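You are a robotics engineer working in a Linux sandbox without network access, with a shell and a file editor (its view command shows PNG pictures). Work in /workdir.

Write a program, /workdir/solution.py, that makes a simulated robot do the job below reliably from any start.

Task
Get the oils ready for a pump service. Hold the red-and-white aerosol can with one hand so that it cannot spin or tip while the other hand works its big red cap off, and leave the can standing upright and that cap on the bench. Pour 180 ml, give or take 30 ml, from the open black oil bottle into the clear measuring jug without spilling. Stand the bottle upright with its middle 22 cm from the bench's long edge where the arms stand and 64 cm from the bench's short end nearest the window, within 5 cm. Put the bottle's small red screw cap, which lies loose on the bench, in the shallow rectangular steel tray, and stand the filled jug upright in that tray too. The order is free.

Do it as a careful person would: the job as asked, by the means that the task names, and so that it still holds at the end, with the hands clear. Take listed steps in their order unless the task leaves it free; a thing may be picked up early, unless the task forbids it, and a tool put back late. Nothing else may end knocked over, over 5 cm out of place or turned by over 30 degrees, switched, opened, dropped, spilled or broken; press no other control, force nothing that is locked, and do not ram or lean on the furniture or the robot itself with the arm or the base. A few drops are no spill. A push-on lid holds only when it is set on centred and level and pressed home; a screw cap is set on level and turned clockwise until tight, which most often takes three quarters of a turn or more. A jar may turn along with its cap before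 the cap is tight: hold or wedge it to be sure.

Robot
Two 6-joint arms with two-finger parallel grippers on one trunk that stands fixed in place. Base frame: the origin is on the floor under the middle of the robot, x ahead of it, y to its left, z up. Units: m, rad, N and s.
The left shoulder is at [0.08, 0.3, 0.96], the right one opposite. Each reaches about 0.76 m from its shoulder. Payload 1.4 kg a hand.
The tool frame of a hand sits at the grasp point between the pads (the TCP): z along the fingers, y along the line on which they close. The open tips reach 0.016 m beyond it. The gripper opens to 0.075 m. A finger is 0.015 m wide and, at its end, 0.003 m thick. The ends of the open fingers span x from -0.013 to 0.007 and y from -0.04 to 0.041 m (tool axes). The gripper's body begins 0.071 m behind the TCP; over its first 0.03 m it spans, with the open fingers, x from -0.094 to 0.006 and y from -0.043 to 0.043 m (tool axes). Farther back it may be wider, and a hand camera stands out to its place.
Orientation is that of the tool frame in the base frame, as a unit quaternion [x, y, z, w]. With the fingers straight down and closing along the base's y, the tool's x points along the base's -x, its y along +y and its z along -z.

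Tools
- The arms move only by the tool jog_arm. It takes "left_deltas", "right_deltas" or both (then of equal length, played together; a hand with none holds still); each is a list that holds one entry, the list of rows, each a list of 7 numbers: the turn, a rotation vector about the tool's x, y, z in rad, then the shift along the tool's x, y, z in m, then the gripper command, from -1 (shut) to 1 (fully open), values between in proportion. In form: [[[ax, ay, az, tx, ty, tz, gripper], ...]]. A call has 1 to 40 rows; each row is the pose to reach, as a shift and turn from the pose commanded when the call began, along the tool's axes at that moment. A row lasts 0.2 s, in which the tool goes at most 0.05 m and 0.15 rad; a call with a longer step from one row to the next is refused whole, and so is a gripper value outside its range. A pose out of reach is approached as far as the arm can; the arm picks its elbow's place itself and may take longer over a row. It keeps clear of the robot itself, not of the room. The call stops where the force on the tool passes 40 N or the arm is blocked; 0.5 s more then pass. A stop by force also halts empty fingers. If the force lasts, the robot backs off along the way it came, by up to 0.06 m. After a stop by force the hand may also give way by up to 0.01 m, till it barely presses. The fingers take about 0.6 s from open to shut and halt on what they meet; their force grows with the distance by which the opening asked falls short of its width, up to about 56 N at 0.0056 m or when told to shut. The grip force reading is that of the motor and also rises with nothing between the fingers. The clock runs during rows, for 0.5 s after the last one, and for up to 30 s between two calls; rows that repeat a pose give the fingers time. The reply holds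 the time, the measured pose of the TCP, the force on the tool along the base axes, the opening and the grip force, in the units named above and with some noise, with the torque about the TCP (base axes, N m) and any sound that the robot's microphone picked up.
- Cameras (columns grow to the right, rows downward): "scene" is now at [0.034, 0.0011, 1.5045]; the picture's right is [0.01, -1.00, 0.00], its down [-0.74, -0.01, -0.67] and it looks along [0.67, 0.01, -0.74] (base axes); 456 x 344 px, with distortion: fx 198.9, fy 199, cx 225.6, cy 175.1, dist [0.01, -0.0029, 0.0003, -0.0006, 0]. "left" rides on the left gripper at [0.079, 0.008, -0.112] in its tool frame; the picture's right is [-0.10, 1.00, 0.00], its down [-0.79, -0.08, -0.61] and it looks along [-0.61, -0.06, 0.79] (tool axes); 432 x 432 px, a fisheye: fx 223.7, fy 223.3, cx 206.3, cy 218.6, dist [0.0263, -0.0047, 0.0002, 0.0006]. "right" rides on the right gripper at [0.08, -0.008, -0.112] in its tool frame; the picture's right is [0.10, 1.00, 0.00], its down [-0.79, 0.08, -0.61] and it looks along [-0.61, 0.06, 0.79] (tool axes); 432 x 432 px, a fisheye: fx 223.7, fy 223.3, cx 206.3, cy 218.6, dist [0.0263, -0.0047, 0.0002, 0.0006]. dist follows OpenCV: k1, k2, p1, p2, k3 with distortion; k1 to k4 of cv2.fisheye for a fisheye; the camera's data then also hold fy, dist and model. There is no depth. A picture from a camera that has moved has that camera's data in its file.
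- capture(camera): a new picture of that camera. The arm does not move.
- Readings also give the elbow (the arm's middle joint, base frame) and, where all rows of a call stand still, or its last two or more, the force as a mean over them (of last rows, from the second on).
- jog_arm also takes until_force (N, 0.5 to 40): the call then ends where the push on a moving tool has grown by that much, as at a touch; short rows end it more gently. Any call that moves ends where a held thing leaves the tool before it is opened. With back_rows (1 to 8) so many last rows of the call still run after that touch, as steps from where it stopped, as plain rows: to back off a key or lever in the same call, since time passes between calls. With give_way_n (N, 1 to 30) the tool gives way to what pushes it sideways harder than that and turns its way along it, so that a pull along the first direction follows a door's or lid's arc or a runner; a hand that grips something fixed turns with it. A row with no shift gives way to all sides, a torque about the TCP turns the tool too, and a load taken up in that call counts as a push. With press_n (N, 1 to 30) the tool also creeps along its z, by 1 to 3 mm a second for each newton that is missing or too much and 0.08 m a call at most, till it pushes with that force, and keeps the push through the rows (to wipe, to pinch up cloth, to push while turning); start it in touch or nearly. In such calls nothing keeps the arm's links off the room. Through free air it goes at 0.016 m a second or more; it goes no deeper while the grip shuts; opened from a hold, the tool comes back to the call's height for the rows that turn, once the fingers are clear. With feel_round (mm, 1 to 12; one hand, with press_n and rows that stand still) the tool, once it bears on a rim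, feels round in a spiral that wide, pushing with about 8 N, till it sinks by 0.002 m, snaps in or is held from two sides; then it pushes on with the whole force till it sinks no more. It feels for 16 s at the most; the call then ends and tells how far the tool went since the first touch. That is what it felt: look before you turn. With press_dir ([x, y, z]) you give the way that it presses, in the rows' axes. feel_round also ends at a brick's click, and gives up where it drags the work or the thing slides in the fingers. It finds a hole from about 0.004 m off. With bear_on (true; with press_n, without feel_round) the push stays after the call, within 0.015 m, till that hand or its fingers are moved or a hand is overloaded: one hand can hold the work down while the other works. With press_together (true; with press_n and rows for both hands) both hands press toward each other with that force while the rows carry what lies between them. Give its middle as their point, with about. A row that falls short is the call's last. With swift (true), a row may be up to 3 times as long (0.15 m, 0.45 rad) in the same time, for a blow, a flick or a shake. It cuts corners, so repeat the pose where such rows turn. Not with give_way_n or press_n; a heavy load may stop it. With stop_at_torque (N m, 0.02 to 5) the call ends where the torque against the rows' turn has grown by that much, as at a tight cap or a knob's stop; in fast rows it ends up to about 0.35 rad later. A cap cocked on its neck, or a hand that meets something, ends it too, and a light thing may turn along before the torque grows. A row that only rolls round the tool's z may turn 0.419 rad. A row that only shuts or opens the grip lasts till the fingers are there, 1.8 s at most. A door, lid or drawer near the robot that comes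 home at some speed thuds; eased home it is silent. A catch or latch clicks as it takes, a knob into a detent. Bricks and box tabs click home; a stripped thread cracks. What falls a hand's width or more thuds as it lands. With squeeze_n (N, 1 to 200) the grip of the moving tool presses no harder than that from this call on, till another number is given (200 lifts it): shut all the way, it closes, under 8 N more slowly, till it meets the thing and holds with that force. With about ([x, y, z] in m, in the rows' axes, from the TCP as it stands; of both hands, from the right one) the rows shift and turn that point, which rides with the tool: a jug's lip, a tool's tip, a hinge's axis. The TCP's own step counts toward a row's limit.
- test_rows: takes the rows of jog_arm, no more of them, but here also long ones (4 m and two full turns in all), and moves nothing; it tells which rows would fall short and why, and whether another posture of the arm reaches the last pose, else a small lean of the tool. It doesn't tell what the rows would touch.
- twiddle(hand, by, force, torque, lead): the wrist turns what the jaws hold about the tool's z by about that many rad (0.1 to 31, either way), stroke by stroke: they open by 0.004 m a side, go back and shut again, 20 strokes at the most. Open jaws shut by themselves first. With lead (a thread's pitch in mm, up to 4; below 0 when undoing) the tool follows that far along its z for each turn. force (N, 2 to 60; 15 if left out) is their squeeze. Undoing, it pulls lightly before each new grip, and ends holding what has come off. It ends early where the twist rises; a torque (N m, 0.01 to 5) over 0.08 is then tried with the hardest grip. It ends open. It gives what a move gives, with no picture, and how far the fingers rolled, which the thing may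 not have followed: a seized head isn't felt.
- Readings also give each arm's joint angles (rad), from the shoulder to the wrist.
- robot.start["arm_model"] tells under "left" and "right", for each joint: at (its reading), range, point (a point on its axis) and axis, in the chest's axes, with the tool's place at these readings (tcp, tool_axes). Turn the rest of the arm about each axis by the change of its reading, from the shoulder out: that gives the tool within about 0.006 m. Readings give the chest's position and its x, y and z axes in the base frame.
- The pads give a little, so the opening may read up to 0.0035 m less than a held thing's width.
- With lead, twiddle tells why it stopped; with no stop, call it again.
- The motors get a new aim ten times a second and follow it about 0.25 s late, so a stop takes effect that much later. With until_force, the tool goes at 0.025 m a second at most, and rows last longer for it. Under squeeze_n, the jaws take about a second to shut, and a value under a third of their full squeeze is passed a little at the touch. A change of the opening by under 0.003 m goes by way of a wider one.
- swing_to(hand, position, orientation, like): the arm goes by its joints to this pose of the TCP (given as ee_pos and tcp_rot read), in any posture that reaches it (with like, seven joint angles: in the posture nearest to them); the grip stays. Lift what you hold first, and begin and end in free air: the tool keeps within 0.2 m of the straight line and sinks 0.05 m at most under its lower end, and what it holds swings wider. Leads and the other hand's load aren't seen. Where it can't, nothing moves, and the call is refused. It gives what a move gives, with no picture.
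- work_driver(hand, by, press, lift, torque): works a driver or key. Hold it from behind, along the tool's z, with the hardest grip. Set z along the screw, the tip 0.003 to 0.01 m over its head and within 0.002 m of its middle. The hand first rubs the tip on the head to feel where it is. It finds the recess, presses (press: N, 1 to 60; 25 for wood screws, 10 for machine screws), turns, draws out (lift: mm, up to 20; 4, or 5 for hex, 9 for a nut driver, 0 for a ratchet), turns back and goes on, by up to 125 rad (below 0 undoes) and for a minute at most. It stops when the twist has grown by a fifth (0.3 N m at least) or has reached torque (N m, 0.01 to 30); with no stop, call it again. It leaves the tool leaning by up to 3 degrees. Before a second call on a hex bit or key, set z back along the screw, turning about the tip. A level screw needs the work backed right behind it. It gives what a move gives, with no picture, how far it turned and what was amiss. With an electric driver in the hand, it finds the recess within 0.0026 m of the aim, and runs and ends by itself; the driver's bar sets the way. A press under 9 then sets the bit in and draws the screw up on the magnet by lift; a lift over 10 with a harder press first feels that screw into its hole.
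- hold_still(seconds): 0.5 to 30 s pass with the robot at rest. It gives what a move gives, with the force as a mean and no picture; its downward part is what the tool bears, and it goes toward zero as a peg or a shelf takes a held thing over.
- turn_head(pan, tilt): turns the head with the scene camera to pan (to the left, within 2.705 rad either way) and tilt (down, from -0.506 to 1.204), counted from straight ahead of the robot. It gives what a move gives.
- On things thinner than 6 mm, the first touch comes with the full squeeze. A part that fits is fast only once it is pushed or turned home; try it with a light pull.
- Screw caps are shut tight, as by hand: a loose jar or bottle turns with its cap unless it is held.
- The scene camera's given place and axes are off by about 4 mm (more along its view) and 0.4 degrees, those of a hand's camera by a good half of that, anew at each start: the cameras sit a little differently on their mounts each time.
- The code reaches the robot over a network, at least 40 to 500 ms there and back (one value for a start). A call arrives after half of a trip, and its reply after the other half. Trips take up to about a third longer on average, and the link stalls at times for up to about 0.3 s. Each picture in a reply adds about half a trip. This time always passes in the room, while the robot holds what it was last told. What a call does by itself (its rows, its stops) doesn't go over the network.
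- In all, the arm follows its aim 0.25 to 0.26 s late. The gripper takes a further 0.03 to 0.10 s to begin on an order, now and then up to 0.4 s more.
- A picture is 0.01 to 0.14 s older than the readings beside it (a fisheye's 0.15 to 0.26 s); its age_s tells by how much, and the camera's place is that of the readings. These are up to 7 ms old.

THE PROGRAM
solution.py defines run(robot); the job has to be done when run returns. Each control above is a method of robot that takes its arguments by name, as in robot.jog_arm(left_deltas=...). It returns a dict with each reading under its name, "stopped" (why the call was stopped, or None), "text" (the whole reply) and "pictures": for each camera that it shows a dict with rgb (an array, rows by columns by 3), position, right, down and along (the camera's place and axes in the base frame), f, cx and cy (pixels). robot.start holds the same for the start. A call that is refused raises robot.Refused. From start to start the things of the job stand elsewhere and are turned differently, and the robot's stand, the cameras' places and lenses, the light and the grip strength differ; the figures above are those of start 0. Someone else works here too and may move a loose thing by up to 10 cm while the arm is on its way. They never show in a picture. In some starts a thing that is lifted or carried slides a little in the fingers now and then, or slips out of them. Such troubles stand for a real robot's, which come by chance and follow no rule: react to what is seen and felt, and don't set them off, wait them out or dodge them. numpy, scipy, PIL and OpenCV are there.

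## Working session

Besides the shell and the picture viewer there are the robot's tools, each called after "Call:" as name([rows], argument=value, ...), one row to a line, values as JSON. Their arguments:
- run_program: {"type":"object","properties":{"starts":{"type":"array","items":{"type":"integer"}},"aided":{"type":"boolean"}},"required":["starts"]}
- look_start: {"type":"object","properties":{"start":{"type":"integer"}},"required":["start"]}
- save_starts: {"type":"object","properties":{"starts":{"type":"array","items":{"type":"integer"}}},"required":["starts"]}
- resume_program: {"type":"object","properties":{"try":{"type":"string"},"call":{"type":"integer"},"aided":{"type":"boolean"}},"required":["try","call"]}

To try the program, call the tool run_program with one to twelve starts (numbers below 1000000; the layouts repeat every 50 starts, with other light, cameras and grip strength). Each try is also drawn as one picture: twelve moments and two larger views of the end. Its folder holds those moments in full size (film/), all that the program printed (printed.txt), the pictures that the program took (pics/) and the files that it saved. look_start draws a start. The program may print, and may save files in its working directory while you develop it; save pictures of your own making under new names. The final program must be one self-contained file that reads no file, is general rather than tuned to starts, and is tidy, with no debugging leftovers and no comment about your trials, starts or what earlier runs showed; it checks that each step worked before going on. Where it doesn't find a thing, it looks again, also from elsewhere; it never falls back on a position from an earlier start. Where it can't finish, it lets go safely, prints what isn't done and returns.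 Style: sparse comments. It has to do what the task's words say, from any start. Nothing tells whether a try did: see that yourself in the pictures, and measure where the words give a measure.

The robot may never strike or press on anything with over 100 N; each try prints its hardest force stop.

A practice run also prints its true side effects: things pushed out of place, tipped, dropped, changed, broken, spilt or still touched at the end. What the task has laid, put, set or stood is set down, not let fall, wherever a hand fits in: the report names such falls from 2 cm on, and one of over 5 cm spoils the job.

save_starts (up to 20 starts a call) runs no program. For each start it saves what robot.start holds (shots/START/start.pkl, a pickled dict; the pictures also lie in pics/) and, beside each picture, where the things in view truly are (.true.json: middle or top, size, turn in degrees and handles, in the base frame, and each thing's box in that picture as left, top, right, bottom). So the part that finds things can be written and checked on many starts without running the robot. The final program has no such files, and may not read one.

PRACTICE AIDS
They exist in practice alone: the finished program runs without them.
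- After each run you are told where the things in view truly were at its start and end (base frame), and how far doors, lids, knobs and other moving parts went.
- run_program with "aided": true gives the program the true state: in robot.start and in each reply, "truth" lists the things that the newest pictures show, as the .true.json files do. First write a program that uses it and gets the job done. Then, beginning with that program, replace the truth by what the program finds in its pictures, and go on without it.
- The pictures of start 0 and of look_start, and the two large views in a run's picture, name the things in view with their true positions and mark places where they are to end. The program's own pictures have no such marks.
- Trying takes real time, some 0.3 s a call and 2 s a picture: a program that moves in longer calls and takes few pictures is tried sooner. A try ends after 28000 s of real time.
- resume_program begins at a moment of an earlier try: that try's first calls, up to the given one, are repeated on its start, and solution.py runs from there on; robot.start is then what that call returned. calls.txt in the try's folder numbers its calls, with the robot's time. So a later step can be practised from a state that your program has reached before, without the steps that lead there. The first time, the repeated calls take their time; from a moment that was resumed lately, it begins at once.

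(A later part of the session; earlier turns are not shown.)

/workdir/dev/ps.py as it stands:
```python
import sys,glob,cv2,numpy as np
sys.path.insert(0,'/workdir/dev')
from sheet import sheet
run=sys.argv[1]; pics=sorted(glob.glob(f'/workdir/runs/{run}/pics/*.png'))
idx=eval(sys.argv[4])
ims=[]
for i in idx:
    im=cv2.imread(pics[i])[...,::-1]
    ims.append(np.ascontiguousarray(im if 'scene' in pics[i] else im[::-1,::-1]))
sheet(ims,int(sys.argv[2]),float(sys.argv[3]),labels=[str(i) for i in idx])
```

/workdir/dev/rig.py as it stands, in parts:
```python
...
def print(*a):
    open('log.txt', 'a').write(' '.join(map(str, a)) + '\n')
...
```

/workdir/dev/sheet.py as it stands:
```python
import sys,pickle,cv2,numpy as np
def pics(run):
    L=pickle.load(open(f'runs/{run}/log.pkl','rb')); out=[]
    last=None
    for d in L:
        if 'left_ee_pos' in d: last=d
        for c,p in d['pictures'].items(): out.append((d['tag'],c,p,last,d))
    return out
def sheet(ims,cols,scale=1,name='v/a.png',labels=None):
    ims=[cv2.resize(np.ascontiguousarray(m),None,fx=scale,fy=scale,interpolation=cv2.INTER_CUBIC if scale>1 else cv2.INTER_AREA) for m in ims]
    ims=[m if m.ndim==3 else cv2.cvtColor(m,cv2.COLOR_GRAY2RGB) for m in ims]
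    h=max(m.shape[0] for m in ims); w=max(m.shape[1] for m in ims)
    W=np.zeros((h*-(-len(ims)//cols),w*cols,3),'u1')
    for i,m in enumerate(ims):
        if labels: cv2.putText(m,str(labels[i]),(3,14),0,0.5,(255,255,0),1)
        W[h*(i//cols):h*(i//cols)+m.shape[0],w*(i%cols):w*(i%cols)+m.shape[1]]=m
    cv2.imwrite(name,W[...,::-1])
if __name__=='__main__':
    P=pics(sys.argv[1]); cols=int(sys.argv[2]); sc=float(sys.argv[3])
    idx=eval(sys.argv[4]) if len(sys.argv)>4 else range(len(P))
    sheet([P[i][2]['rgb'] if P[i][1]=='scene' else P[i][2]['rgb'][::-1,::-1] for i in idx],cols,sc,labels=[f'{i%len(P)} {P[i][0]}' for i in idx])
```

Call:
run_program(starts=[94,101,108,115,122,129,136,143,150,157], aided=false)

```text
start 94: the program ran to its end; ended at 693 s after 336 calls; force stops 0; side effects: none; picture: runs/041_start94/film.png
truly, at the start (base frame, m): penetrating oil can middle [0.455, -0.274, 0.861], turned 159.0 degrees; motor oil bottle middle [0.48, -0.141, 0.891], turned 143.0 degrees; measuring jug middle [0.457, 0.219, 0.852], turned 170.0 degrees; front strip of the bench top [0.465, -0.04, 0.78], turned -90.0 degrees; lid middle [0.45, 0.02, 0.791], turned -90.0 degrees; steel parts tray middle [0.437, 0.408, 0.791], turned 156.0 degrees; steel parts tray top [0.437, 0.408, 0.782], turned 156.0 degrees; lid middle [0.455, -0.274, 0.933], turned 159.0 degrees; 24 mm spanner middle [0.63, -0.372, 0.787], turned -88.0 degrees; short T-spanner middle [0.694, 0.51, 0.786], turned 18.0 degrees
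truly, at the end (base frame, m): penetrating oil can middle [0.449, -0.275, 0.861], turned 158.0 degrees; motor oil bottle middle [0.565, -0.125, 0.891], turned 141.0 degrees; measuring jug middle [0.404, 0.427, 0.854], turned 148.0 degrees; front strip of the bench top [0.465, -0.04, 0.78], turned -90.0 degrees; lid middle [0.487, 0.388, 0.792], turned -112.0 degrees; steel parts tray middle [0.437, 0.408, 0.791], turned 157.0 degrees; steel parts tray top [0.437, 0.408, 0.782], turned 157.0 degrees; primer bulb middle [0.545, 0.738, 0.873], slid to -0.0 (shut 0.0, open 0.006)
truly, parts that move: primer bulb slides from 0 (shut) to 6 (open) mm: -0 at the start, -0 to -0 on the way, -0 at the end; clutch rotor turns from 0 (shut) to 360 (open) degrees: -0 at the start, -0 to -0 on the way, -0 at the end; choke lever turns from 0 (shut) to 60 (open) degrees: 0 at the start, 0 to 0 on the way, 0 at the end; clutch rotor turns from 0 (shut) to 360 (open) degrees: -0 at the start, -0 to -0 on the way, -0 at the end; clutch drum turns from 0 (shut) to 360 (open) degrees: 0 at the start, 0 to 0 on the way, 0 at the end; clutch rotor turns from 0 (shut) to 360 (open) degrees: 0 at the start, 0 to 0 on the way, 0 at the end
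The jug holds about 179 ml.

start 101: the program ran to its end; ended at 772 s after 438 calls; force stops 0; side effects: none; picture: runs/041_start101/film.png
truly, at the start (base frame, m): penetrating oil can middle [0.42, -0.121, 0.861], turned 93.0 degrees; motor oil bottle middle [0.639, -0.086, 0.891], turned -80.0 degrees; measuring jug middle [0.465, 0.159, 0.852], turned 0.0 degrees; front strip of the bench top [0.465, -0.04, 0.78], turned -90.0 degrees; lid middle [0.45, 0.02, 0.791], turned -90.0 degrees; steel parts tray middle [0.479, 0.344, 0.791], turned 69.0 degrees; steel parts tray top [0.479, 0.344, 0.782], turned 69.0 degrees; lid middle [0.42, -0.121, 0.933], turned 93.0 degrees; 24 mm spanner middle [0.63, -0.372, 0.787], turned -88.0 degrees; short T-spanner middle [0.694, 0.51, 0.786], turned 18.0 degrees; loose clutch middle [0.796, 0.321, 0.785], turned -90.0 degrees; clutch rotor middle [0.575, 0.675, 0.84], turned to -0.0 degrees (shut 0.0, open 360.0); stripped engine middle [0.601, 0.697, 0.844], turned -90.0 degrees
truly, at the end (base frame, m): penetrating oil can middle [0.421, -0.125, 0.861], turned 92.0 degrees; motor oil bottle middle [0.567, -0.122, 0.891], turned -98.0 degrees; measuring jug middle [0.478, 0.336, 0.854], turned 48.0 degrees; front strip of the bench top [0.465, -0.04, 0.78], turned -90.0 degrees; lid middle [0.498, 0.4, 0.792], turned -24.0 degrees; steel parts tray middle [0.479, 0.344, 0.791], turned 69.0 degrees; steel parts tray top [0.479, 0.344, 0.782], turned 69.0 degrees; primer bulb middle [0.545, 0.738, 0.873], slid to -0.0 (shut 0.0, open 0.006)
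truly, parts that move: clutch rotor turns from 0 (shut) to 360 (open) degrees: -0 at the start, -0 to -0 on the way, -0 at the end; primer bulb slides from 0 (shut) to 6 (open) mm: -0 at the start, -0 to -0 on the way, -0 at the end; clutch rotor turns from 0 (shut) to 360 (open) degrees: -0 at the start, -0 to -0 on the way, -0 at the end; clutch drum turns from 0 (shut) to 360 (open) degrees: 0 at the start, 0 to 0 on the way, 0 at the end; clutch rotor turns from 0 (shut) to 360 (open) degrees: 0 at the start, 0 to 0 on the way, 0 at the end; choke lever turns from 0 (shut) to 60 (open) degrees: 0 at the start, 0 to 0 on the way, 0 at the end
The jug holds about 186 ml.

start 108: the program ran to its end; ended at 620 s after 381 calls; force stops 0; side effects: none; picture: runs/041_start108/film.png
truly, at the start (base frame, m): penetrating oil can middle [0.435, -0.209, 0.861], turned 46.0 degrees; motor oil bottle middle [0.575, -0.173, 0.891], turned -131.0 degrees; measuring jug middle [0.52, 0.015, 0.852], turned -90.0 degrees; front strip of the bench top [0.465, -0.14, 0.78], turned -90.0 degrees; lid middle [0.45, -0.08, 0.791], turned -90.0 degrees; steel parts tray middle [0.457, 0.228, 0.791], turned 13.0 degrees; steel parts tray top [0.457, 0.228, 0.782], turned 13.0 degrees; lid middle [0.435, -0.209, 0.933], turned 46.0 degrees; short T-spanner middle [0.694, 0.41, 0.786], turned 18.0 degrees; clutch rotor middle [0.575, 0.575, 0.84], turned to -0.0 degrees (shut 0.0, open 360.0); stripped engine middle [0.601, 0.597, 0.844], turned -90.0 degrees; primer bulb middle [0.545, 0.638, 0.873], slid to -0.0 (shut 0.0, open 0.006); 24 mm spanner middle [0.63, -0.472, 0.787], turned -88.0 degrees; choke lever middle [0.587, 0.671, 0.893], turned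 to 0.0 degrees (shut 0.0, open 60.0); loose clutch middle [0.796, 0.221, 0.785], turned -90.0 degrees
truly, at the end (base frame, m): penetrating oil can middle [0.436, -0.209, 0.861], turned 47.0 degrees; motor oil bottle middle [0.571, -0.23, 0.891], turned -112.0 degrees; measuring jug middle [0.488, 0.233, 0.854], turned 6.0 degrees; front strip of the bench top [0.465, -0.14, 0.78], turned -90.0 degrees; lid middle [0.393, 0.216, 0.792], turned -86.0 degrees; steel parts tray middle [0.457, 0.229, 0.791], turned 13.0 degrees; steel parts tray top [0.457, 0.229, 0.782], turned 13.0 degrees; primer bulb middle [0.545, 0.638, 0.873], slid to -0.0 (shut 0.0, open 0.006); choke lever middle [0.587, 0.671, 0.893], turned to 0.0 degrees (shut 0.0, open 60.0)
truly, parts that move: clutch rotor turns from 0 (shut) to 360 (open) degrees: -0 at the start, -0 to -0 on the way, -0 at the end; primer bulb slides from 0 (shut) to 6 (open) mm: -0 at the start, -0 to -0 on the way, -0 at the end; choke lever turns from 0 (shut) to 60 (open) degrees: 0 at the start, 0 to 0 on the way, 0 at the end; clutch drum turns from 0 (shut) to 360 (open) degrees: 0 at the start, 0 to 0 on the way, 0 at the end; clutch rotor turns from 0 (shut) to 360 (open) degrees: -0 at the start, -0 to -0 on the way, -0 at the end; clutch rotor turns from 0 (shut) to 360 (open) degrees: 0 at the start, 0 to 0 on the way, 0 at the end
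The jug holds about 173 ml.

start 115: the program ran to its end; ended at 764 s after 359 calls; force stops 0; side effects: none; picture: runs/041_start115/film.png
truly, at the start (base frame, m): penetrating oil can middle [0.413, -0.198, 0.861], turned 113.0 degrees; motor oil bottle middle [0.584, -0.075, 0.891], turned -53.0 degrees; measuring jug middle [0.576, 0.108, 0.852], turned 118.0 degrees; front strip of the bench top [0.465, -0.04, 0.78], turned -90.0 degrees; lid middle [0.45, 0.02, 0.791], turned -90.0 degrees; steel parts tray middle [0.422, 0.355, 0.791], turned 49.0 degrees; steel parts tray top [0.422, 0.355, 0.782], turned 49.0 degrees; lid middle [0.413, -0.198, 0.933], turned 113.0 degrees; 24 mm spanner middle [0.63, -0.372, 0.787], turned -88.0 degrees; short T-spanner middle [0.694, 0.51, 0.786], turned 18.0 degrees; loose clutch middle [0.796, 0.321, 0.785], turned -90.0 degrees; clutch rotor middle [0.575, 0.675, 0.84], turned to -0.0 degrees (shut 0.0, open 360.0); stripped engine middle [0.601, 0.697, 0.844], turned -90.0 degrees
truly, at the end (base frame, m): penetrating oil can middle [0.41, -0.2, 0.861], turned 113.0 degrees; motor oil bottle middle [0.56, -0.123, 0.891], turned -34.0 degrees; measuring jug middle [0.398, 0.328, 0.854], turned -145.0 degrees; front strip of the bench top [0.465, -0.04, 0.78], turned -90.0 degrees; lid middle [0.457, 0.396, 0.792], turned -60.0 degrees; steel parts tray middle [0.422, 0.355, 0.791], turned 49.0 degrees; steel parts tray top [0.422, 0.355, 0.782], turned 49.0 degrees
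truly, parts that move: clutch rotor turns from 0 (shut) to 360 (open) degrees: -0 at the start, -0 to -0 on the way, -0 at the end; primer bulb slides from 0 (shut) to 6 (open) mm: -0 at the start, -0 to -0 on the way, -0 at the end; clutch rotor turns from 0 (shut) to 360 (open) degrees: -0 at the start, -0 to -0 on the way, -0 at the end; clutch drum turns from 0 (shut) to 360 (open) degrees: 0 at the start, 0 to 0 on the way, 0 at the end; clutch rotor turns from 0 (shut) to 360 (open) degrees: 0 at the start, 0 to 0 on the way, 0 at the end; choke lever turns from 0 (shut) to 60 (open) degrees: 0 at the start, 0 to 0 on the way, 0 at the end
The jug holds about 182 ml.

start 122: the program ran to its end; ended at 727 s after 311 calls; force stops 0; side effects: none; picture: runs/041_start122/film.png
truly, at the start (base frame, m): penetrating oil can middle [0.38, -0.141, 0.861], turned -19.0 degrees; motor oil bottle middle [0.625, -0.161, 0.891], turned -144.0 degrees; measuring jug middle [0.507, 0.142, 0.852], turned 87.0 degrees; front strip of the bench top [0.465, -0.09, 0.78], turned -90.0 degrees; lid middle [0.45, -0.03, 0.791], turned -90.0 degrees; steel parts tray middle [0.47, 0.358, 0.791], turned -144.0 degrees; steel parts tray top [0.47, 0.358, 0.782], turned -144.0 degrees; lid middle [0.38, -0.141, 0.933], turned -19.0 degrees; 24 mm spanner middle [0.63, -0.422, 0.787], turned -88.0 degrees; clutch rotor middle [0.575, 0.625, 0.84], turned to -0.0 degrees (shut 0.0, open 360.0); stripped engine middle [0.601, 0.647, 0.844], turned -90.0 degrees; loose clutch middle [0.796, 0.271, 0.785], turned -90.0 degrees; primer bulb middle [0.545, 0.688, 0.873], slid to -0.0 (shut 0.0, open 0.006)
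truly, at the end (base frame, m): penetrating oil can middle [0.376, -0.147, 0.861], turned -20.0 degrees; motor oil bottle middle [0.551, -0.186, 0.891], turned -144.0 degrees; measuring jug middle [0.438, 0.335, 0.854], turned -149.0 degrees; front strip of the bench top [0.465, -0.09, 0.78], turned -90.0 degrees; lid middle [0.514, 0.39, 0.792], turned -22.0 degrees; steel parts tray middle [0.47, 0.358, 0.791], turned -144.0 degrees; steel parts tray top [0.47, 0.358, 0.782], turned -144.0 degrees; primer bulb middle [0.545, 0.688, 0.873], slid to -0.0 (shut 0.0, open 0.006)
truly, parts that move: clutch rotor turns from 0 (shut) to 360 (open) degrees: -0 at the start, -0 to -0 on the way, -0 at the end; primer bulb slides from 0 (shut) to 6 (open) mm: -0 at the start, -0 to -0 on the way, -0 at the end; choke lever turns from 0 (shut) to 60 (open) degrees: 0 at the start, 0 to 0 on the way, 0 at the end; clutch rotor turns from 0 (shut) to 360 (open) degrees: -0 at the start, -0 to -0 on the way, -0 at the end; clutch drum turns from 0 (shut) to 360 (open) degrees: 0 at the start, 0 to 0 on the way, 0 at the end; clutch rotor turns from 0 (shut) to 360 (open) degrees: 0 at the start, 0 to 0 on the way, 0 at the end
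The jug holds about 175 ml.

start 129: the program ran to its end; ended at 823 s after 400 calls; force stops 0; side effects: none; picture: runs/041_start129/film.png
truly, at the start (base frame, m): penetrating oil can middle [0.476, -0.419, 0.861], turned 176.0 degrees; motor oil bottle middle [0.46, -0.242, 0.891], turned -87.0 degrees; measuring jug middle [0.451, 0.021, 0.852], turned 174.0 degrees; front strip of the bench top [0.465, -0.14, 0.78], turned -90.0 degrees; lid middle [0.45, -0.08, 0.791], turned -90.0 degrees; steel parts tray middle [0.488, 0.213, 0.791], turned 22.0 degrees; steel parts tray top [0.488, 0.213, 0.782], turned 22.0 degrees; lid middle [0.476, -0.419, 0.933], turned 176.0 degrees; short T-spanner middle [0.694, 0.41, 0.786], turned 18.0 degrees; clutch rotor middle [0.575, 0.575, 0.84], turned to -0.0 degrees (shut 0.0, open 360.0); stripped engine middle [0.601, 0.597, 0.844], turned -90.0 degrees; primer bulb middle [0.545, 0.638, 0.873], slid to -0.0 (shut 0.0, open 0.006); 24 mm spanner middle [0.63, -0.472, 0.787], turned -88.0 degrees; choke lever middle [0.587, 0.671, 0.893], turned to 0.0 degrees (shut 0.0, open 60.0); loose clutch middle [0.796, 0.221, 0.785], turned -90.0 degrees
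truly, at the end (base frame, m): penetrating oil can middle [0.475, -0.414, 0.861], turned -177.0 degrees; motor oil bottle middle [0.555, -0.233, 0.891], turned -30.0 degrees; measuring jug middle [0.451, 0.196, 0.854], turned -154.0 degrees; front strip of the bench top [0.465, -0.14, 0.78], turned -90.0 degrees; lid middle [0.539, 0.232, 0.792], turned -37.0 degrees; steel parts tray middle [0.488, 0.213, 0.791], turned 22.0 degrees; steel parts tray top [0.488, 0.213, 0.782], turned 22.0 degrees
truly, parts that move: clutch rotor turns from 0 (shut) to 360 (open) degrees: -0 at the start, -0 to -0 on the way, -0 at the end; primer bulb slides from 0 (shut) to 6 (open) mm: -0 at the start, -0 to -0 on the way, -0 at the end; choke lever turns from 0 (shut) to 60 (open) degrees: 0 at the start, 0 to 0 on the way, 0 at the end; clutch drum turns from 0 (shut) to 360 (open) degrees: 0 at the start, 0 to 0 on the way, 0 at the end; clutch rotor turns from 0 (shut) to 360 (open) degrees: -0 at the start, -0 to -0 on the way, -0 at the end; clutch rotor turns from 0 (shut) to 360 (open) degrees: 0 at the start, 0 to 0 on the way, 0 at the end
The jug holds about 180 ml.

start 136: the program ran to its end; ended at 746 s after 353 calls; force stops 0; side effects: none; picture: runs/041_start136/film.png
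truly, at the start (base frame, m): penetrating oil can middle [0.525, -0.289, 0.861], turned 76.0 degrees; motor oil bottle middle [0.589, -0.121, 0.891], turned 179.0 degrees; measuring jug middle [0.661, 0.078, 0.852], turned -89.0 degrees; front strip of the bench top [0.565, -0.09, 0.78], turned -90.0 degrees; lid middle [0.55, -0.03, 0.791], turned -90.0 degrees; steel parts tray middle [0.53, 0.349, 0.791], turned -56.0 degrees; steel parts tray top [0.53, 0.349, 0.782], turned -56.0 degrees; lid middle [0.525, -0.289, 0.933], turned 76.0 degrees; clutch rotor middle [0.675, 0.625, 0.84], turned to -0.0 degrees (shut 0.0, open 360.0); short T-spanner middle [0.794, 0.46, 0.786], turned 18.0 degrees
truly, at the end (base frame, m): penetrating oil can middle [0.524, -0.289, 0.861], turned 77.0 degrees; motor oil bottle middle [0.661, -0.174, 0.891], turned 150.0 degrees; measuring jug middle [0.55, 0.312, 0.854], turned -72.0 degrees; front strip of the bench top [0.565, -0.09, 0.78], turned -90.0 degrees; lid middle [0.502, 0.398, 0.792], turned -68.0 degrees; steel parts tray middle [0.53, 0.349, 0.791], turned -57.0 degrees; steel parts tray top [0.53, 0.349, 0.782], turned -57.0 degrees
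truly, parts that move: clutch rotor turns from 0 (shut) to 360 (open) degrees: -0 at the start, -0 to -0 on the way, -0 at the end; primer bulb slides from 0 (shut) to 6 (open) mm: -0 at the start, -0 to -0 on the way, -0 at the end; choke lever turns from 0 (shut) to 60 (open) degrees: 0 at the start, 0 to 0 on the way, 0 at the end; clutch drum turns from 0 (shut) to 360 (open) degrees: 0 at the start, 0 to 0 on the way, 0 at the end; clutch rotor turns from 0 (shut) to 360 (open) degrees: -0 at the start, -0 to -0 on the way, -0 at the end; clutch rotor turns from 0 (shut) to 360 (open) degrees: 0 at the start, 0 to 0 on the way, 0 at the end
The jug holds about 179 ml.

start 143: the program ran to its end; ended at 746 s after 351 calls; force stops 0; side effects: none; picture: runs/041_start143/film.png
truly, at the start (base frame, m): penetrating oil can middle [0.473, -0.366, 0.861], turned -143.0 degrees; motor oil bottle middle [0.619, -0.158, 0.891], turned -174.0 degrees; measuring jug middle [0.616, 0.063, 0.852], turned 3.0 degrees; front strip of the bench top [0.515, -0.14, 0.78], turned -90.0 degrees; lid middle [0.5, -0.08, 0.791], turned -90.0 degrees; steel parts tray middle [0.524, 0.232, 0.791], turned -10.0 degrees; steel parts tray top [0.524, 0.232, 0.782], turned -10.0 degrees; lid middle [0.473, -0.366, 0.933], turned -143.0 degrees; clutch rotor middle [0.625, 0.575, 0.84], turned to -0.0 degrees (shut 0.0, open 360.0); short T-spanner middle [0.744, 0.41, 0.786], turned 18.0 degrees; primer bulb middle [0.595, 0.638, 0.873], slid to -0.0 (shut 0.0, open 0.006); stripped engine middle [0.651, 0.597, 0.844], turned -90.0 degrees; 24 mm spanner middle [0.68, -0.472, 0.787], turned -88.0 degrees; choke lever middle [0.637, 0.671, 0.893],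 turned to 0.0 degrees (shut 0.0, open 60.0)
truly, at the end (base frame, m): penetrating oil can middle [0.469, -0.363, 0.861], turned -143.0 degrees; motor oil bottle middle [0.608, -0.22, 0.891], turned 150.0 degrees; measuring jug middle [0.559, 0.23, 0.854], turned 3.0 degrees; front strip of the bench top [0.515, -0.14, 0.78], turned -90.0 degrees; lid middle [0.463, 0.24, 0.792], turned -37.0 degrees; steel parts tray middle [0.524, 0.232, 0.791], turned -10.0 degrees; steel parts tray top [0.524, 0.232, 0.782], turned -10.0 degrees
truly, parts that move: clutch rotor turns from 0 (shut) to 360 (open) degrees: -0 at the start, -0 to -0 on the way, -0 at the end; primer bulb slides from 0 (shut) to 6 (open) mm: -0 at the start, -0 to -0 on the way, -0 at the end; choke lever turns from 0 (shut) to 60 (open) degrees: 0 at the start, 0 to 0 on the way, 0 at the end; clutch drum turns from 0 (shut) to 360 (open) degrees: 0 at the start, 0 to 0 on the way, 0 at the end; clutch rotor turns from 0 (shut) to 360 (open) degrees: -0 at the start, -0 to -0 on the way, -0 at the end; clutch rotor turns from 0 (shut) to 360 (open) degrees: 0 at the start, 0 to 0 on the way, 0 at the end
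The jug holds about 177 ml.

start 150: the program ran to its end; ended at 758 s after 337 calls; force stops 0; side effects: none; picture: runs/041_start150/film.png
truly, at the start (base frame, m): penetrating oil can middle [0.531, -0.37, 0.861], turned 138.0 degrees; motor oil bottle middle [0.481, -0.17, 0.891], turned 24.0 degrees; measuring jug middle [0.608, 0.08, 0.852], turned 90.0 degrees; front strip of the bench top [0.515, -0.09, 0.78], turned -90.0 degrees; lid middle [0.5, -0.03, 0.791], turned -90.0 degrees; steel parts tray middle [0.517, 0.316, 0.791], turned -131.0 degrees; steel parts tray top [0.517, 0.316, 0.782], turned -131.0 degrees; lid middle [0.531, -0.37, 0.933], turned 138.0 degrees; short T-spanner middle [0.744, 0.46, 0.786], turned 18.0 degrees; clutch rotor middle [0.625, 0.625, 0.84], turned to -0.0 degrees (shut 0.0, open 360.0); 24 mm spanner middle [0.68, -0.422, 0.787], turned -88.0 degrees; stripped engine middle [0.651, 0.647, 0.844], turned -90.0 degrees; primer bulb middle [0.595, 0.688, 0.873], slid to -0.0 (shut 0.0, open 0.006)
truly, at the end (base frame, m): penetrating oil can middle [0.527, -0.371, 0.861], turned 137.0 degrees; motor oil bottle middle [0.605, -0.182, 0.891], turned -1.0 degrees; measuring jug middle [0.519, 0.326, 0.854], turned -166.0 degrees; front strip of the bench top [0.515, -0.09, 0.78], turned -90.0 degrees; lid middle [0.475, 0.267, 0.792], turned -37.0 degrees; steel parts tray middle [0.517, 0.316, 0.791], turned -131.0 degrees; steel parts tray top [0.517, 0.316, 0.782], turned -131.0 degrees
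truly, parts that move: clutch rotor turns from 0 (shut) to 360 (open) degrees: -0 at the start, -0 to -0 on the way, -0 at the end; primer bulb slides from 0 (shut) to 6 (open) mm: -0 at the start, -0 to -0 on the way, -0 at the end; choke lever turns from 0 (shut) to 60 (open) degrees: 0 at the start, 0 to 0 on the way, 0 at the end; clutch drum turns from 0 (shut) to 360 (open) degrees: 0 at the start, 0 to 0 on the way, 0 at the end; clutch rotor turns from 0 (shut) to 360 (open) degrees: -0 at the start, -0 to -0 on the way, -0 at the end; clutch rotor turns from 0 (shut) to 360 (open) degrees: 0 at the start, 0 to 0 on the way, 0 at the end
The jug holds about 179 ml.

start 157: the program ran to its end; ended at 730 s after 376 calls; force stops 0; side effects: none; picture: runs/041_start157/film.png
truly, at the start (base frame, m): penetrating oil can middle [0.425, -0.192, 0.861], turned -115.0 degrees; motor oil bottle middle [0.596, -0.131, 0.891], turned 177.0 degrees; measuring jug middle [0.536, 0.056, 0.852], turned 98.0 degrees; front strip of the bench top [0.465, -0.14, 0.78], turned -90.0 degrees; lid middle [0.45, -0.08, 0.791], turned -90.0 degrees; steel parts tray middle [0.456, 0.278, 0.791], turned 114.0 degrees; steel parts tray top [0.456, 0.278, 0.782], turned 114.0 degrees; lid middle [0.425, -0.192, 0.933], turned -115.0 degrees; 24 mm spanner middle [0.63, -0.472, 0.787], turned -88.0 degrees; short T-spanner middle [0.694, 0.41, 0.786], turned 18.0 degrees; clutch rotor middle [0.575, 0.575, 0.84], turned to -0.0 degrees (shut 0.0, open 360.0); stripped engine middle [0.601, 0.597, 0.844], turned -90.0 degrees; primer bulb middle [0.545, 0.638, 0.873], slid to -0.0 (shut 0.0, open 0.006); choke lever middle [0.587, 0.671, 0.893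], turned to 0.0 degrees (shut 0.0, open 60.0); loose clutch middle [0.796, 0.221, 0.785], turned -90.0 degrees
truly, at the end (base frame, m): penetrating oil can middle [0.425, -0.193, 0.861], turned -117.0 degrees; motor oil bottle middle [0.557, -0.233, 0.891], turned -132.0 degrees; measuring jug middle [0.457, 0.265, 0.854], turned 132.0 degrees; front strip of the bench top [0.465, -0.14, 0.78], turned -90.0 degrees; lid middle [0.431, 0.338, 0.792], turned -80.0 degrees; steel parts tray middle [0.456, 0.278, 0.791], turned 114.0 degrees; steel parts tray top [0.456, 0.278, 0.782], turned 114.0 degrees; primer bulb middle [0.545, 0.638, 0.873], slid to -0.0 (shut 0.0, open 0.006); choke lever middle [0.587, 0.671, 0.893], turned to 0.0 degrees (shut 0.0, open 60.0); clutch rotor middle [0.575, 0.575, 0.84], turned to -0.0 degrees (shut 0.0, open 360.0)
truly, parts that move: clutch rotor turns from 0 (shut) to 360 (open) degrees: -0 at the start, -0 to -0 on the way, -0 at the end; primer bulb slides from 0 (shut) to 6 (open) mm: -0 at the start, -0 to -0 on the way, -0 at the end; choke lever turns from 0 (shut) to 60 (open) degrees: 0 at the start, 0 to 0 on the way, 0 at the end; clutch drum turns from 0 (shut) to 360 (open) degrees: 0 at the start, 0 to 0 on the way, 0 at the end; clutch rotor turns from 0 (shut) to 360 (open) degrees: -0 at the start, -0 to -0 on the way, -0 at the end; clutch rotor turns from 0 (shut) to 360 (open) degrees: 0 at the start, 0 to 0 on the way, 0 at the end
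The jug holds about 182 ml.
```

```bash
cd /workdir; cmp solution.py runs/041_start94/solution.py && echo same; export OMP_NUM_THREADS=1; python - <<'E'
import sys,glob,cv2,numpy as np,os
sys.path.insert(0,'dev')
from sheet import sheet
S=[94,101,108,115,122,129,136,143,150,157]
ims=[];jugs=[]
for n in S:
    f=sorted(glob.glob(f'runs/041_start{n}/film/*.png'))[-1]; im=cv2.imread(f)[...,::-1]; h,w=im.shape[:2]
    ims.append(cv2.resize(np.ascontiguousarray(im[int(.3*h):int(.68*h),int(.12*w):int(.88*w)]),(700,264),interpolation=cv2.INTER_CUBIC))
    pics=sorted(glob.glob(f'runs/041_start{n}/pics/*.png'))
    calls=[l.split() for l in open(f'runs/041_start{n}/calls.txt')]; caps=[c for c in calls if c[3]=='capture']; off=len(pics)-len(caps)
    cam=''.join(os.path.basename(p)[4] for p in pics)
    import re
    runs=[m for m in re.finditer('l{9,}',cam)]; k=runs[-1].end()-1
    print(n,'pours',len(runs),'last gauge pic',k,'t',caps[k-off][1],cam)
    im=cv2.imread(pics[k])[::-1,::-1,::-1]
    jugs.append(np.ascontiguousarray(im))
sheet(ims,2,1,labels=[str(n) for n in S]); os.replace('v/a.png','v/b.png')
sheet([cv2.resize(j[195:365,150:300],None,fx=2.1,fy=2.1,interpolation=cv2.INTER_CUBIC) for j in jugs],5,1,labels=[str(n) for n in S])
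E
```

```text
same
94 pours 1 last gauge pic 60 t 347.0 lrsssssllllrrrrllslllsllrsrrrsrslslslslslllllllllllllllllllllrsrsrsrsllslllllsllrsrrrrrsllllsllsrrsrll
101 pours 1 last gauge pic 106 t 592.1 lrsssssllllrrrrlllllsllrsrrrrrsllllsllsrrsrsrrrrrsrrrsrsrsrsrrrsrslsllrslslslslslllllllllllllllllllllllllllrsrsrsrsllslllllsllrrlll
108 pours 1 last gauge pic 89 t 452.4 lrsssssllllrrrrllslllsllrsrrrrrsllllsrrsrsrrrsrsrsrsrrrsrslslslslsllllllllllllllllllllllllrsrsrsrsllslllllsllsllrl
115 pours 1 last gauge pic 88 t 566.0 lrsssssllllrrrrllslllsllrsrrrrrsllllsllsrrsrsrrrsrsrsrsrrrsrslslslslsllllllllllllllllllllrsrsrsrsllslllllsllrrl
122 pours 1 last gauge pic 78 t 529.4 lrsssssllllrrrrllslllsllrsrrrrrsllllsllsrrsrsrrrsrslslslslsllllllllllllllllllllrsrsrsrsllslllllsllrrl
129 pours 1 last gauge pic 61 t 317.4 lrsssssllllrrrrrsrrrsrsrsrsrrrsrslslslslslllllllllllllllllllllrsrsrsrsrsrrrsllslllsllllslllllsllrsrrrrrsllllsllsrrsrlr
136 pours 1 last gauge pic 59 t 358.2 lrsssssllllrrrrllslllsllrsrrrsrslslslslsllllllllllllllllllllrsrsrsrsllslllllsllrsrrrrrsllllsllsrrsrll
143 pours 1 last gauge pic 85 t 570.1 lrsssssllllrrrrllsrrrrlslllsllrsrrrrrsllllsllsrrsrsrrrsrslslslslslllllllllllllllllllllrsrsrsrsllslllllsllrl
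150 pours 1 last gauge pic 68 t 393.5 lrsssssllllrrrrllslllsllrsrrrsrsrsrsrrrsrslslslslslllllllllllllllllllrsrsrsrsllslllllsllrsrrrrrsllllsllsrrsrl
157 pours 1 last gauge pic 89 t 536.3 lrsssssllllrrrrllslllsllrsrrrrrsllllsllsrrsrsrrrsrsrsrsrrrsrslslslslslllllllllllllllllllllrsrsrsrsllslllllsllrrll
```

View /workdir/v/b.png

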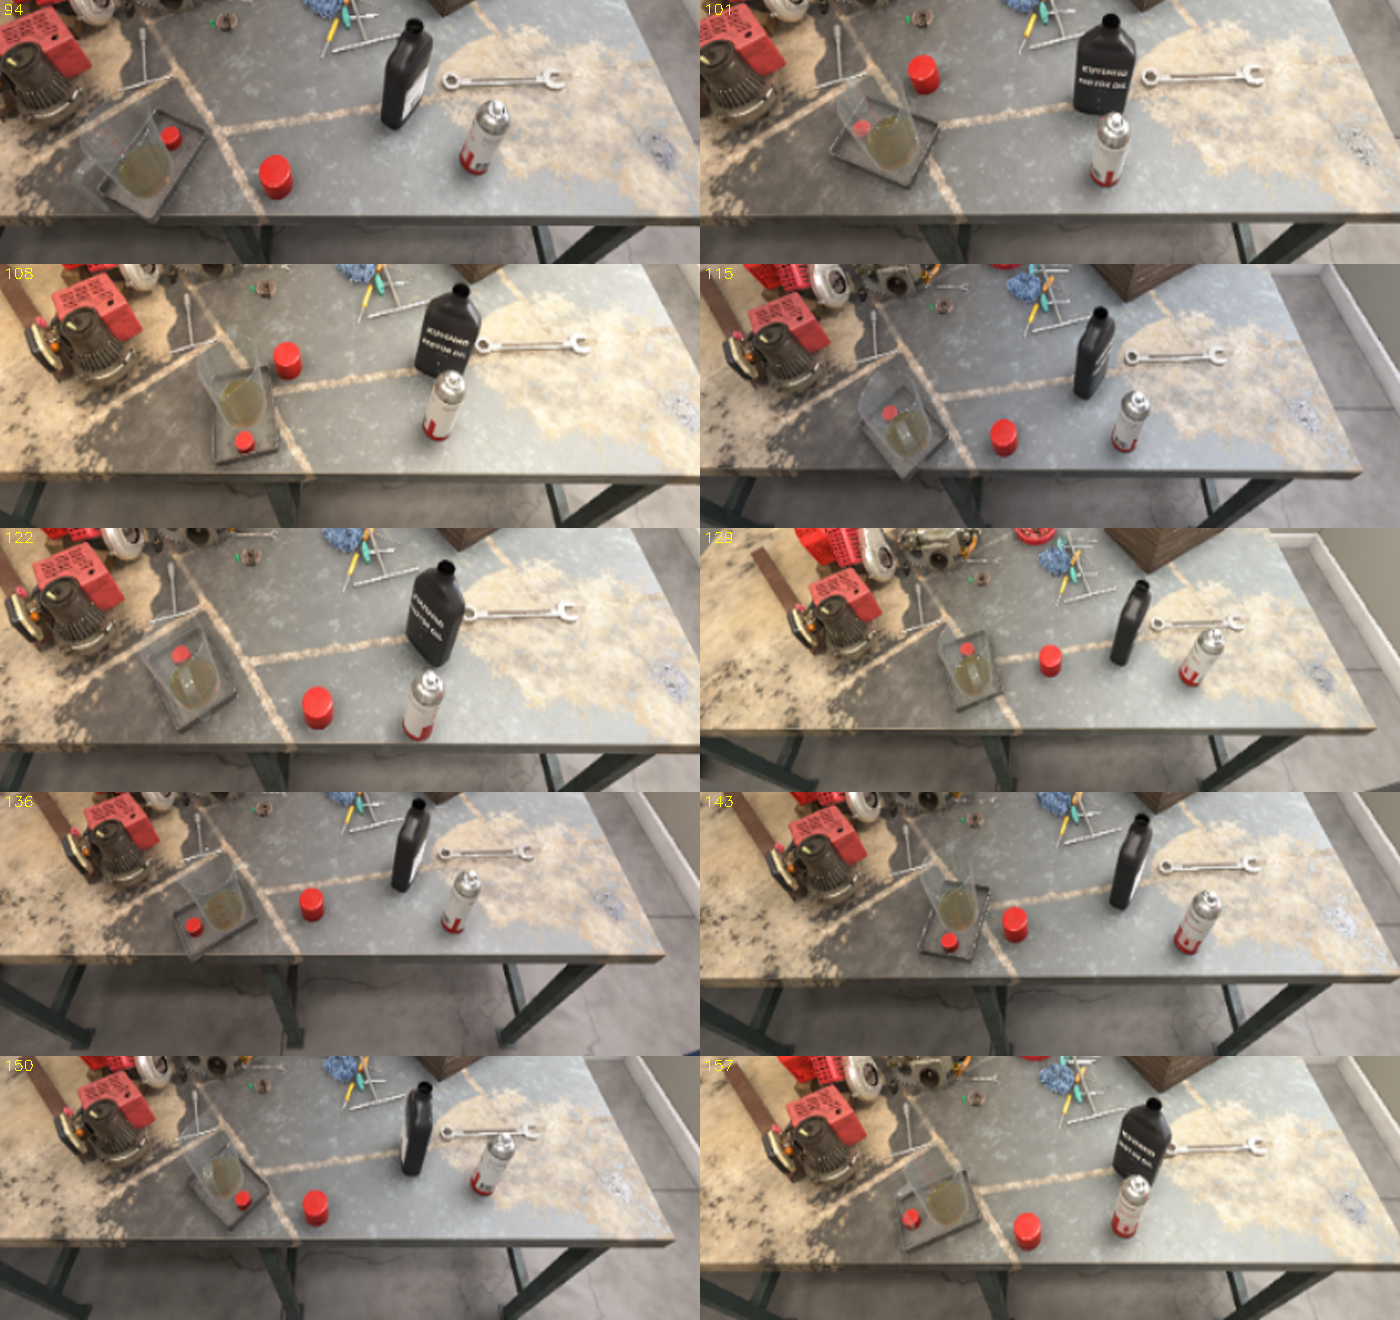

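View /workdir/v/a.png

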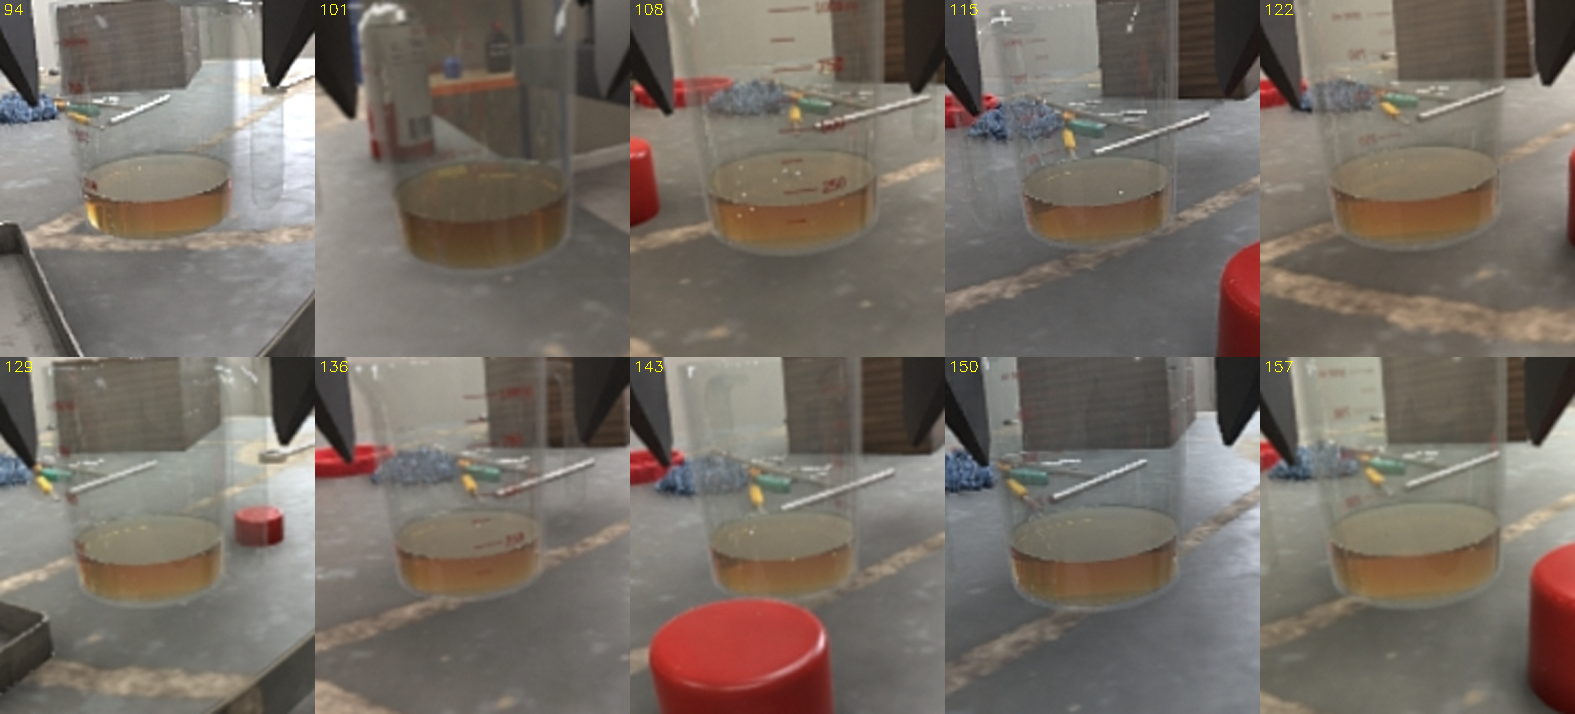

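```bash
cd /workdir; python dev/ps.py 041_start101 8 0.45 "list(range(42,74))"; python - <<'E'
import numpy as np
R={94:(.465,-.04,.565,-.125,.455,-.274,.449,-.275),101:(.465,-.04,.567,-.122,.42,-.121,.421,-.125),108:(.465,-.14,.571,-.23,.435,-.209,.436,-.209),115:(.465,-.04,.56,-.123,.413,-.198,.41,-.2),122:(.465,-.09,.551,-.186,.38,-.141,.376,-.147),129:(.465,-.14,.555,-.233,.476,-.419,.475,-.414),136:(.565,-.09,.661,-.174,.525,-.289,.524,-.289),143:(.515,-.14,.608,-.22,.473,-.366,.469,-.363),150:(.515,-.09,.605,-.182,.531,-.37,.527,-.371),157:(.465,-.14,.557,-.233,.425,-.192,.425,-.193)}
for n,(sx,sy,bx,by,a,b,c,d) in R.items(): print(n,'bottle off %.0f mm, can moved %.0f mm'%(1e3*np.hypot(bx-sx-.095,by-sy+.09),1e3*np.hypot(a-c,b-d)))
E
cat runs/041_*/printed.txt; cmp solution.py /tmp/solution_041.py && echo final
```

```text
94 bottle off 7 mm, can moved 6 mm
101 bottle off 11 mm, can moved 4 mm
108 bottle off 11 mm, can moved 1 mm
115 bottle off 7 mm, can moved 4 mm
122 bottle off 11 mm, can moved 7 mm
129 bottle off 6 mm, can moved 5 mm
136 bottle off 6 mm, can moved 1 mm
143 bottle off 10 mm, can moved 5 mm
150 bottle off 5 mm, can moved 4 mm
157 bottle off 4 mm, can moved 1 mm
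The jug holds about 186 ml.
The jug holds about 173 ml.
The jug holds about 182 ml.
The jug holds about 175 ml.
The jug holds about 180 ml.
The jug holds about 179 ml.
The jug holds about 177 ml.
The jug holds about 179 ml.
The jug holds about 182 ml.
The jug holds about 179 ml.
final
```

View /workdir/v/a.png

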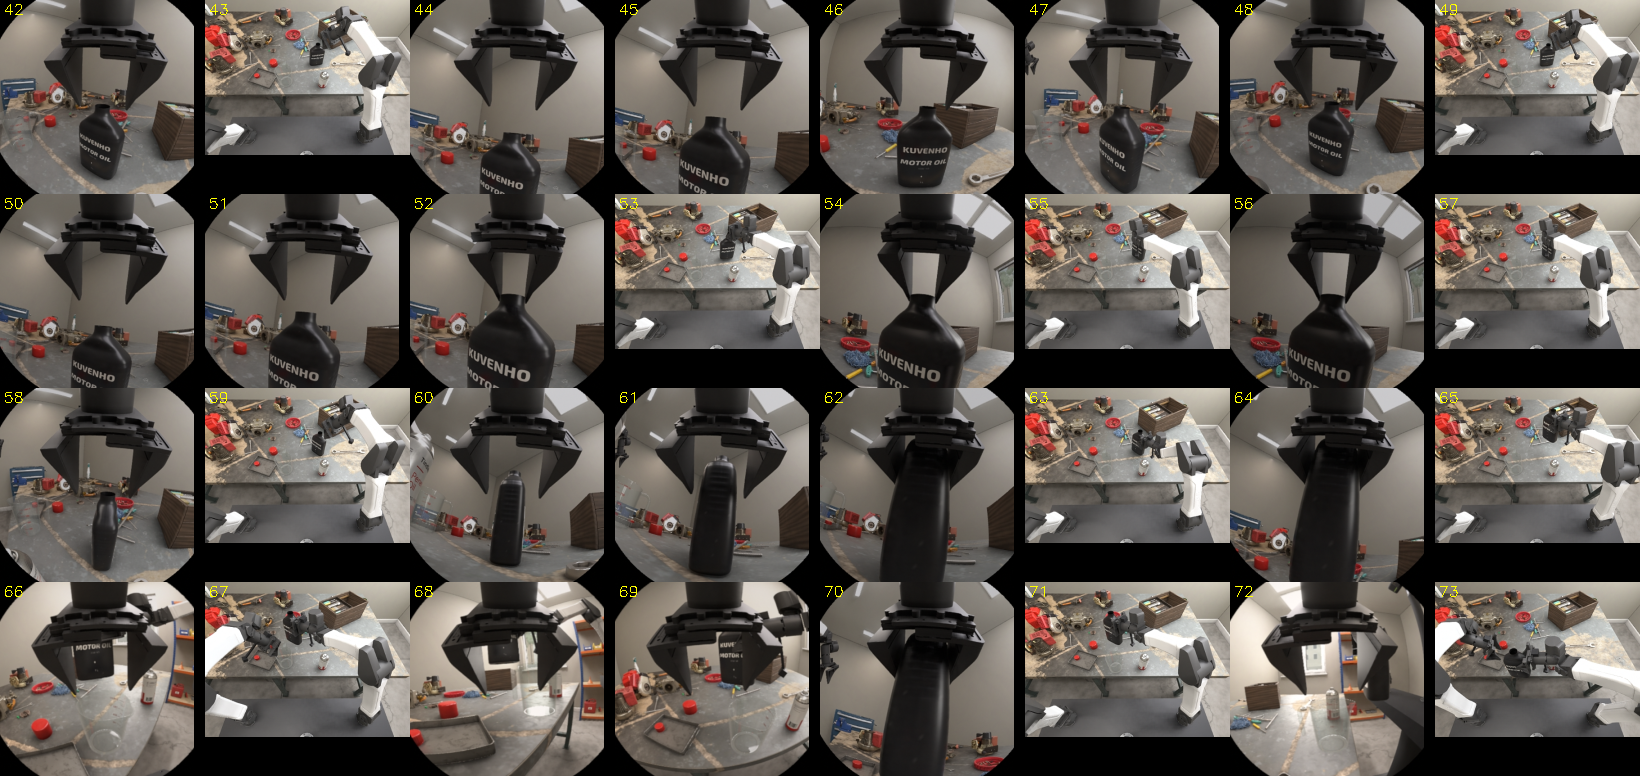

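```bash
cd /workdir; python - <<'E'
import glob
calls=[l.split() for l in open('runs/041_start101/calls.txt')]; pics=sorted(glob.glob('runs/041_start101/pics/*.png'))
caps=[i for i,c in enumerate(calls) if c[3]=='capture']; off=len(pics)-len(caps)
for a,b in ((45,46),(51,52)):
    print(a,b,[(c[1],' '.join(c[3:])) for c in calls[caps[a-off]:caps[b-off]+1]])
E
grep -l -i "left the tool\|stopped" runs/041_*/calls.txt
```

```text
45 46 [('350.9', 'capture'), ('352.7', 'jog_arm'), ('353.7', 'jog_arm'), ('355.3', 'jog_arm'), ('356.1', 'swing_to'), ('356.9', 'swing_to'), ('357.7', 'swing_to'), ('358.8', 'swing_to'), ('360.6', 'jog_arm'), ('362.6', 'jog_arm'), ('363.4', 'swing_to'), ('364.2', 'swing_to'), ('371.2', 'jog_arm'), ('372.0', 'swing_to'), ('379.6', 'jog_arm'), ('380.4', 'jog_arm'), ('380.5', 'capture')]
51 52 [('408.9', 'capture'), ('410.7', 'jog_arm'), ('412.3', 'jog_arm'), ('413.1', 'swing_to'), ('413.9', 'swing_to'), ('414.7', 'swing_to'), ('415.5', 'swing_to'), ('416.3', 'swing_to'), ('416.4', 'capture')]
```

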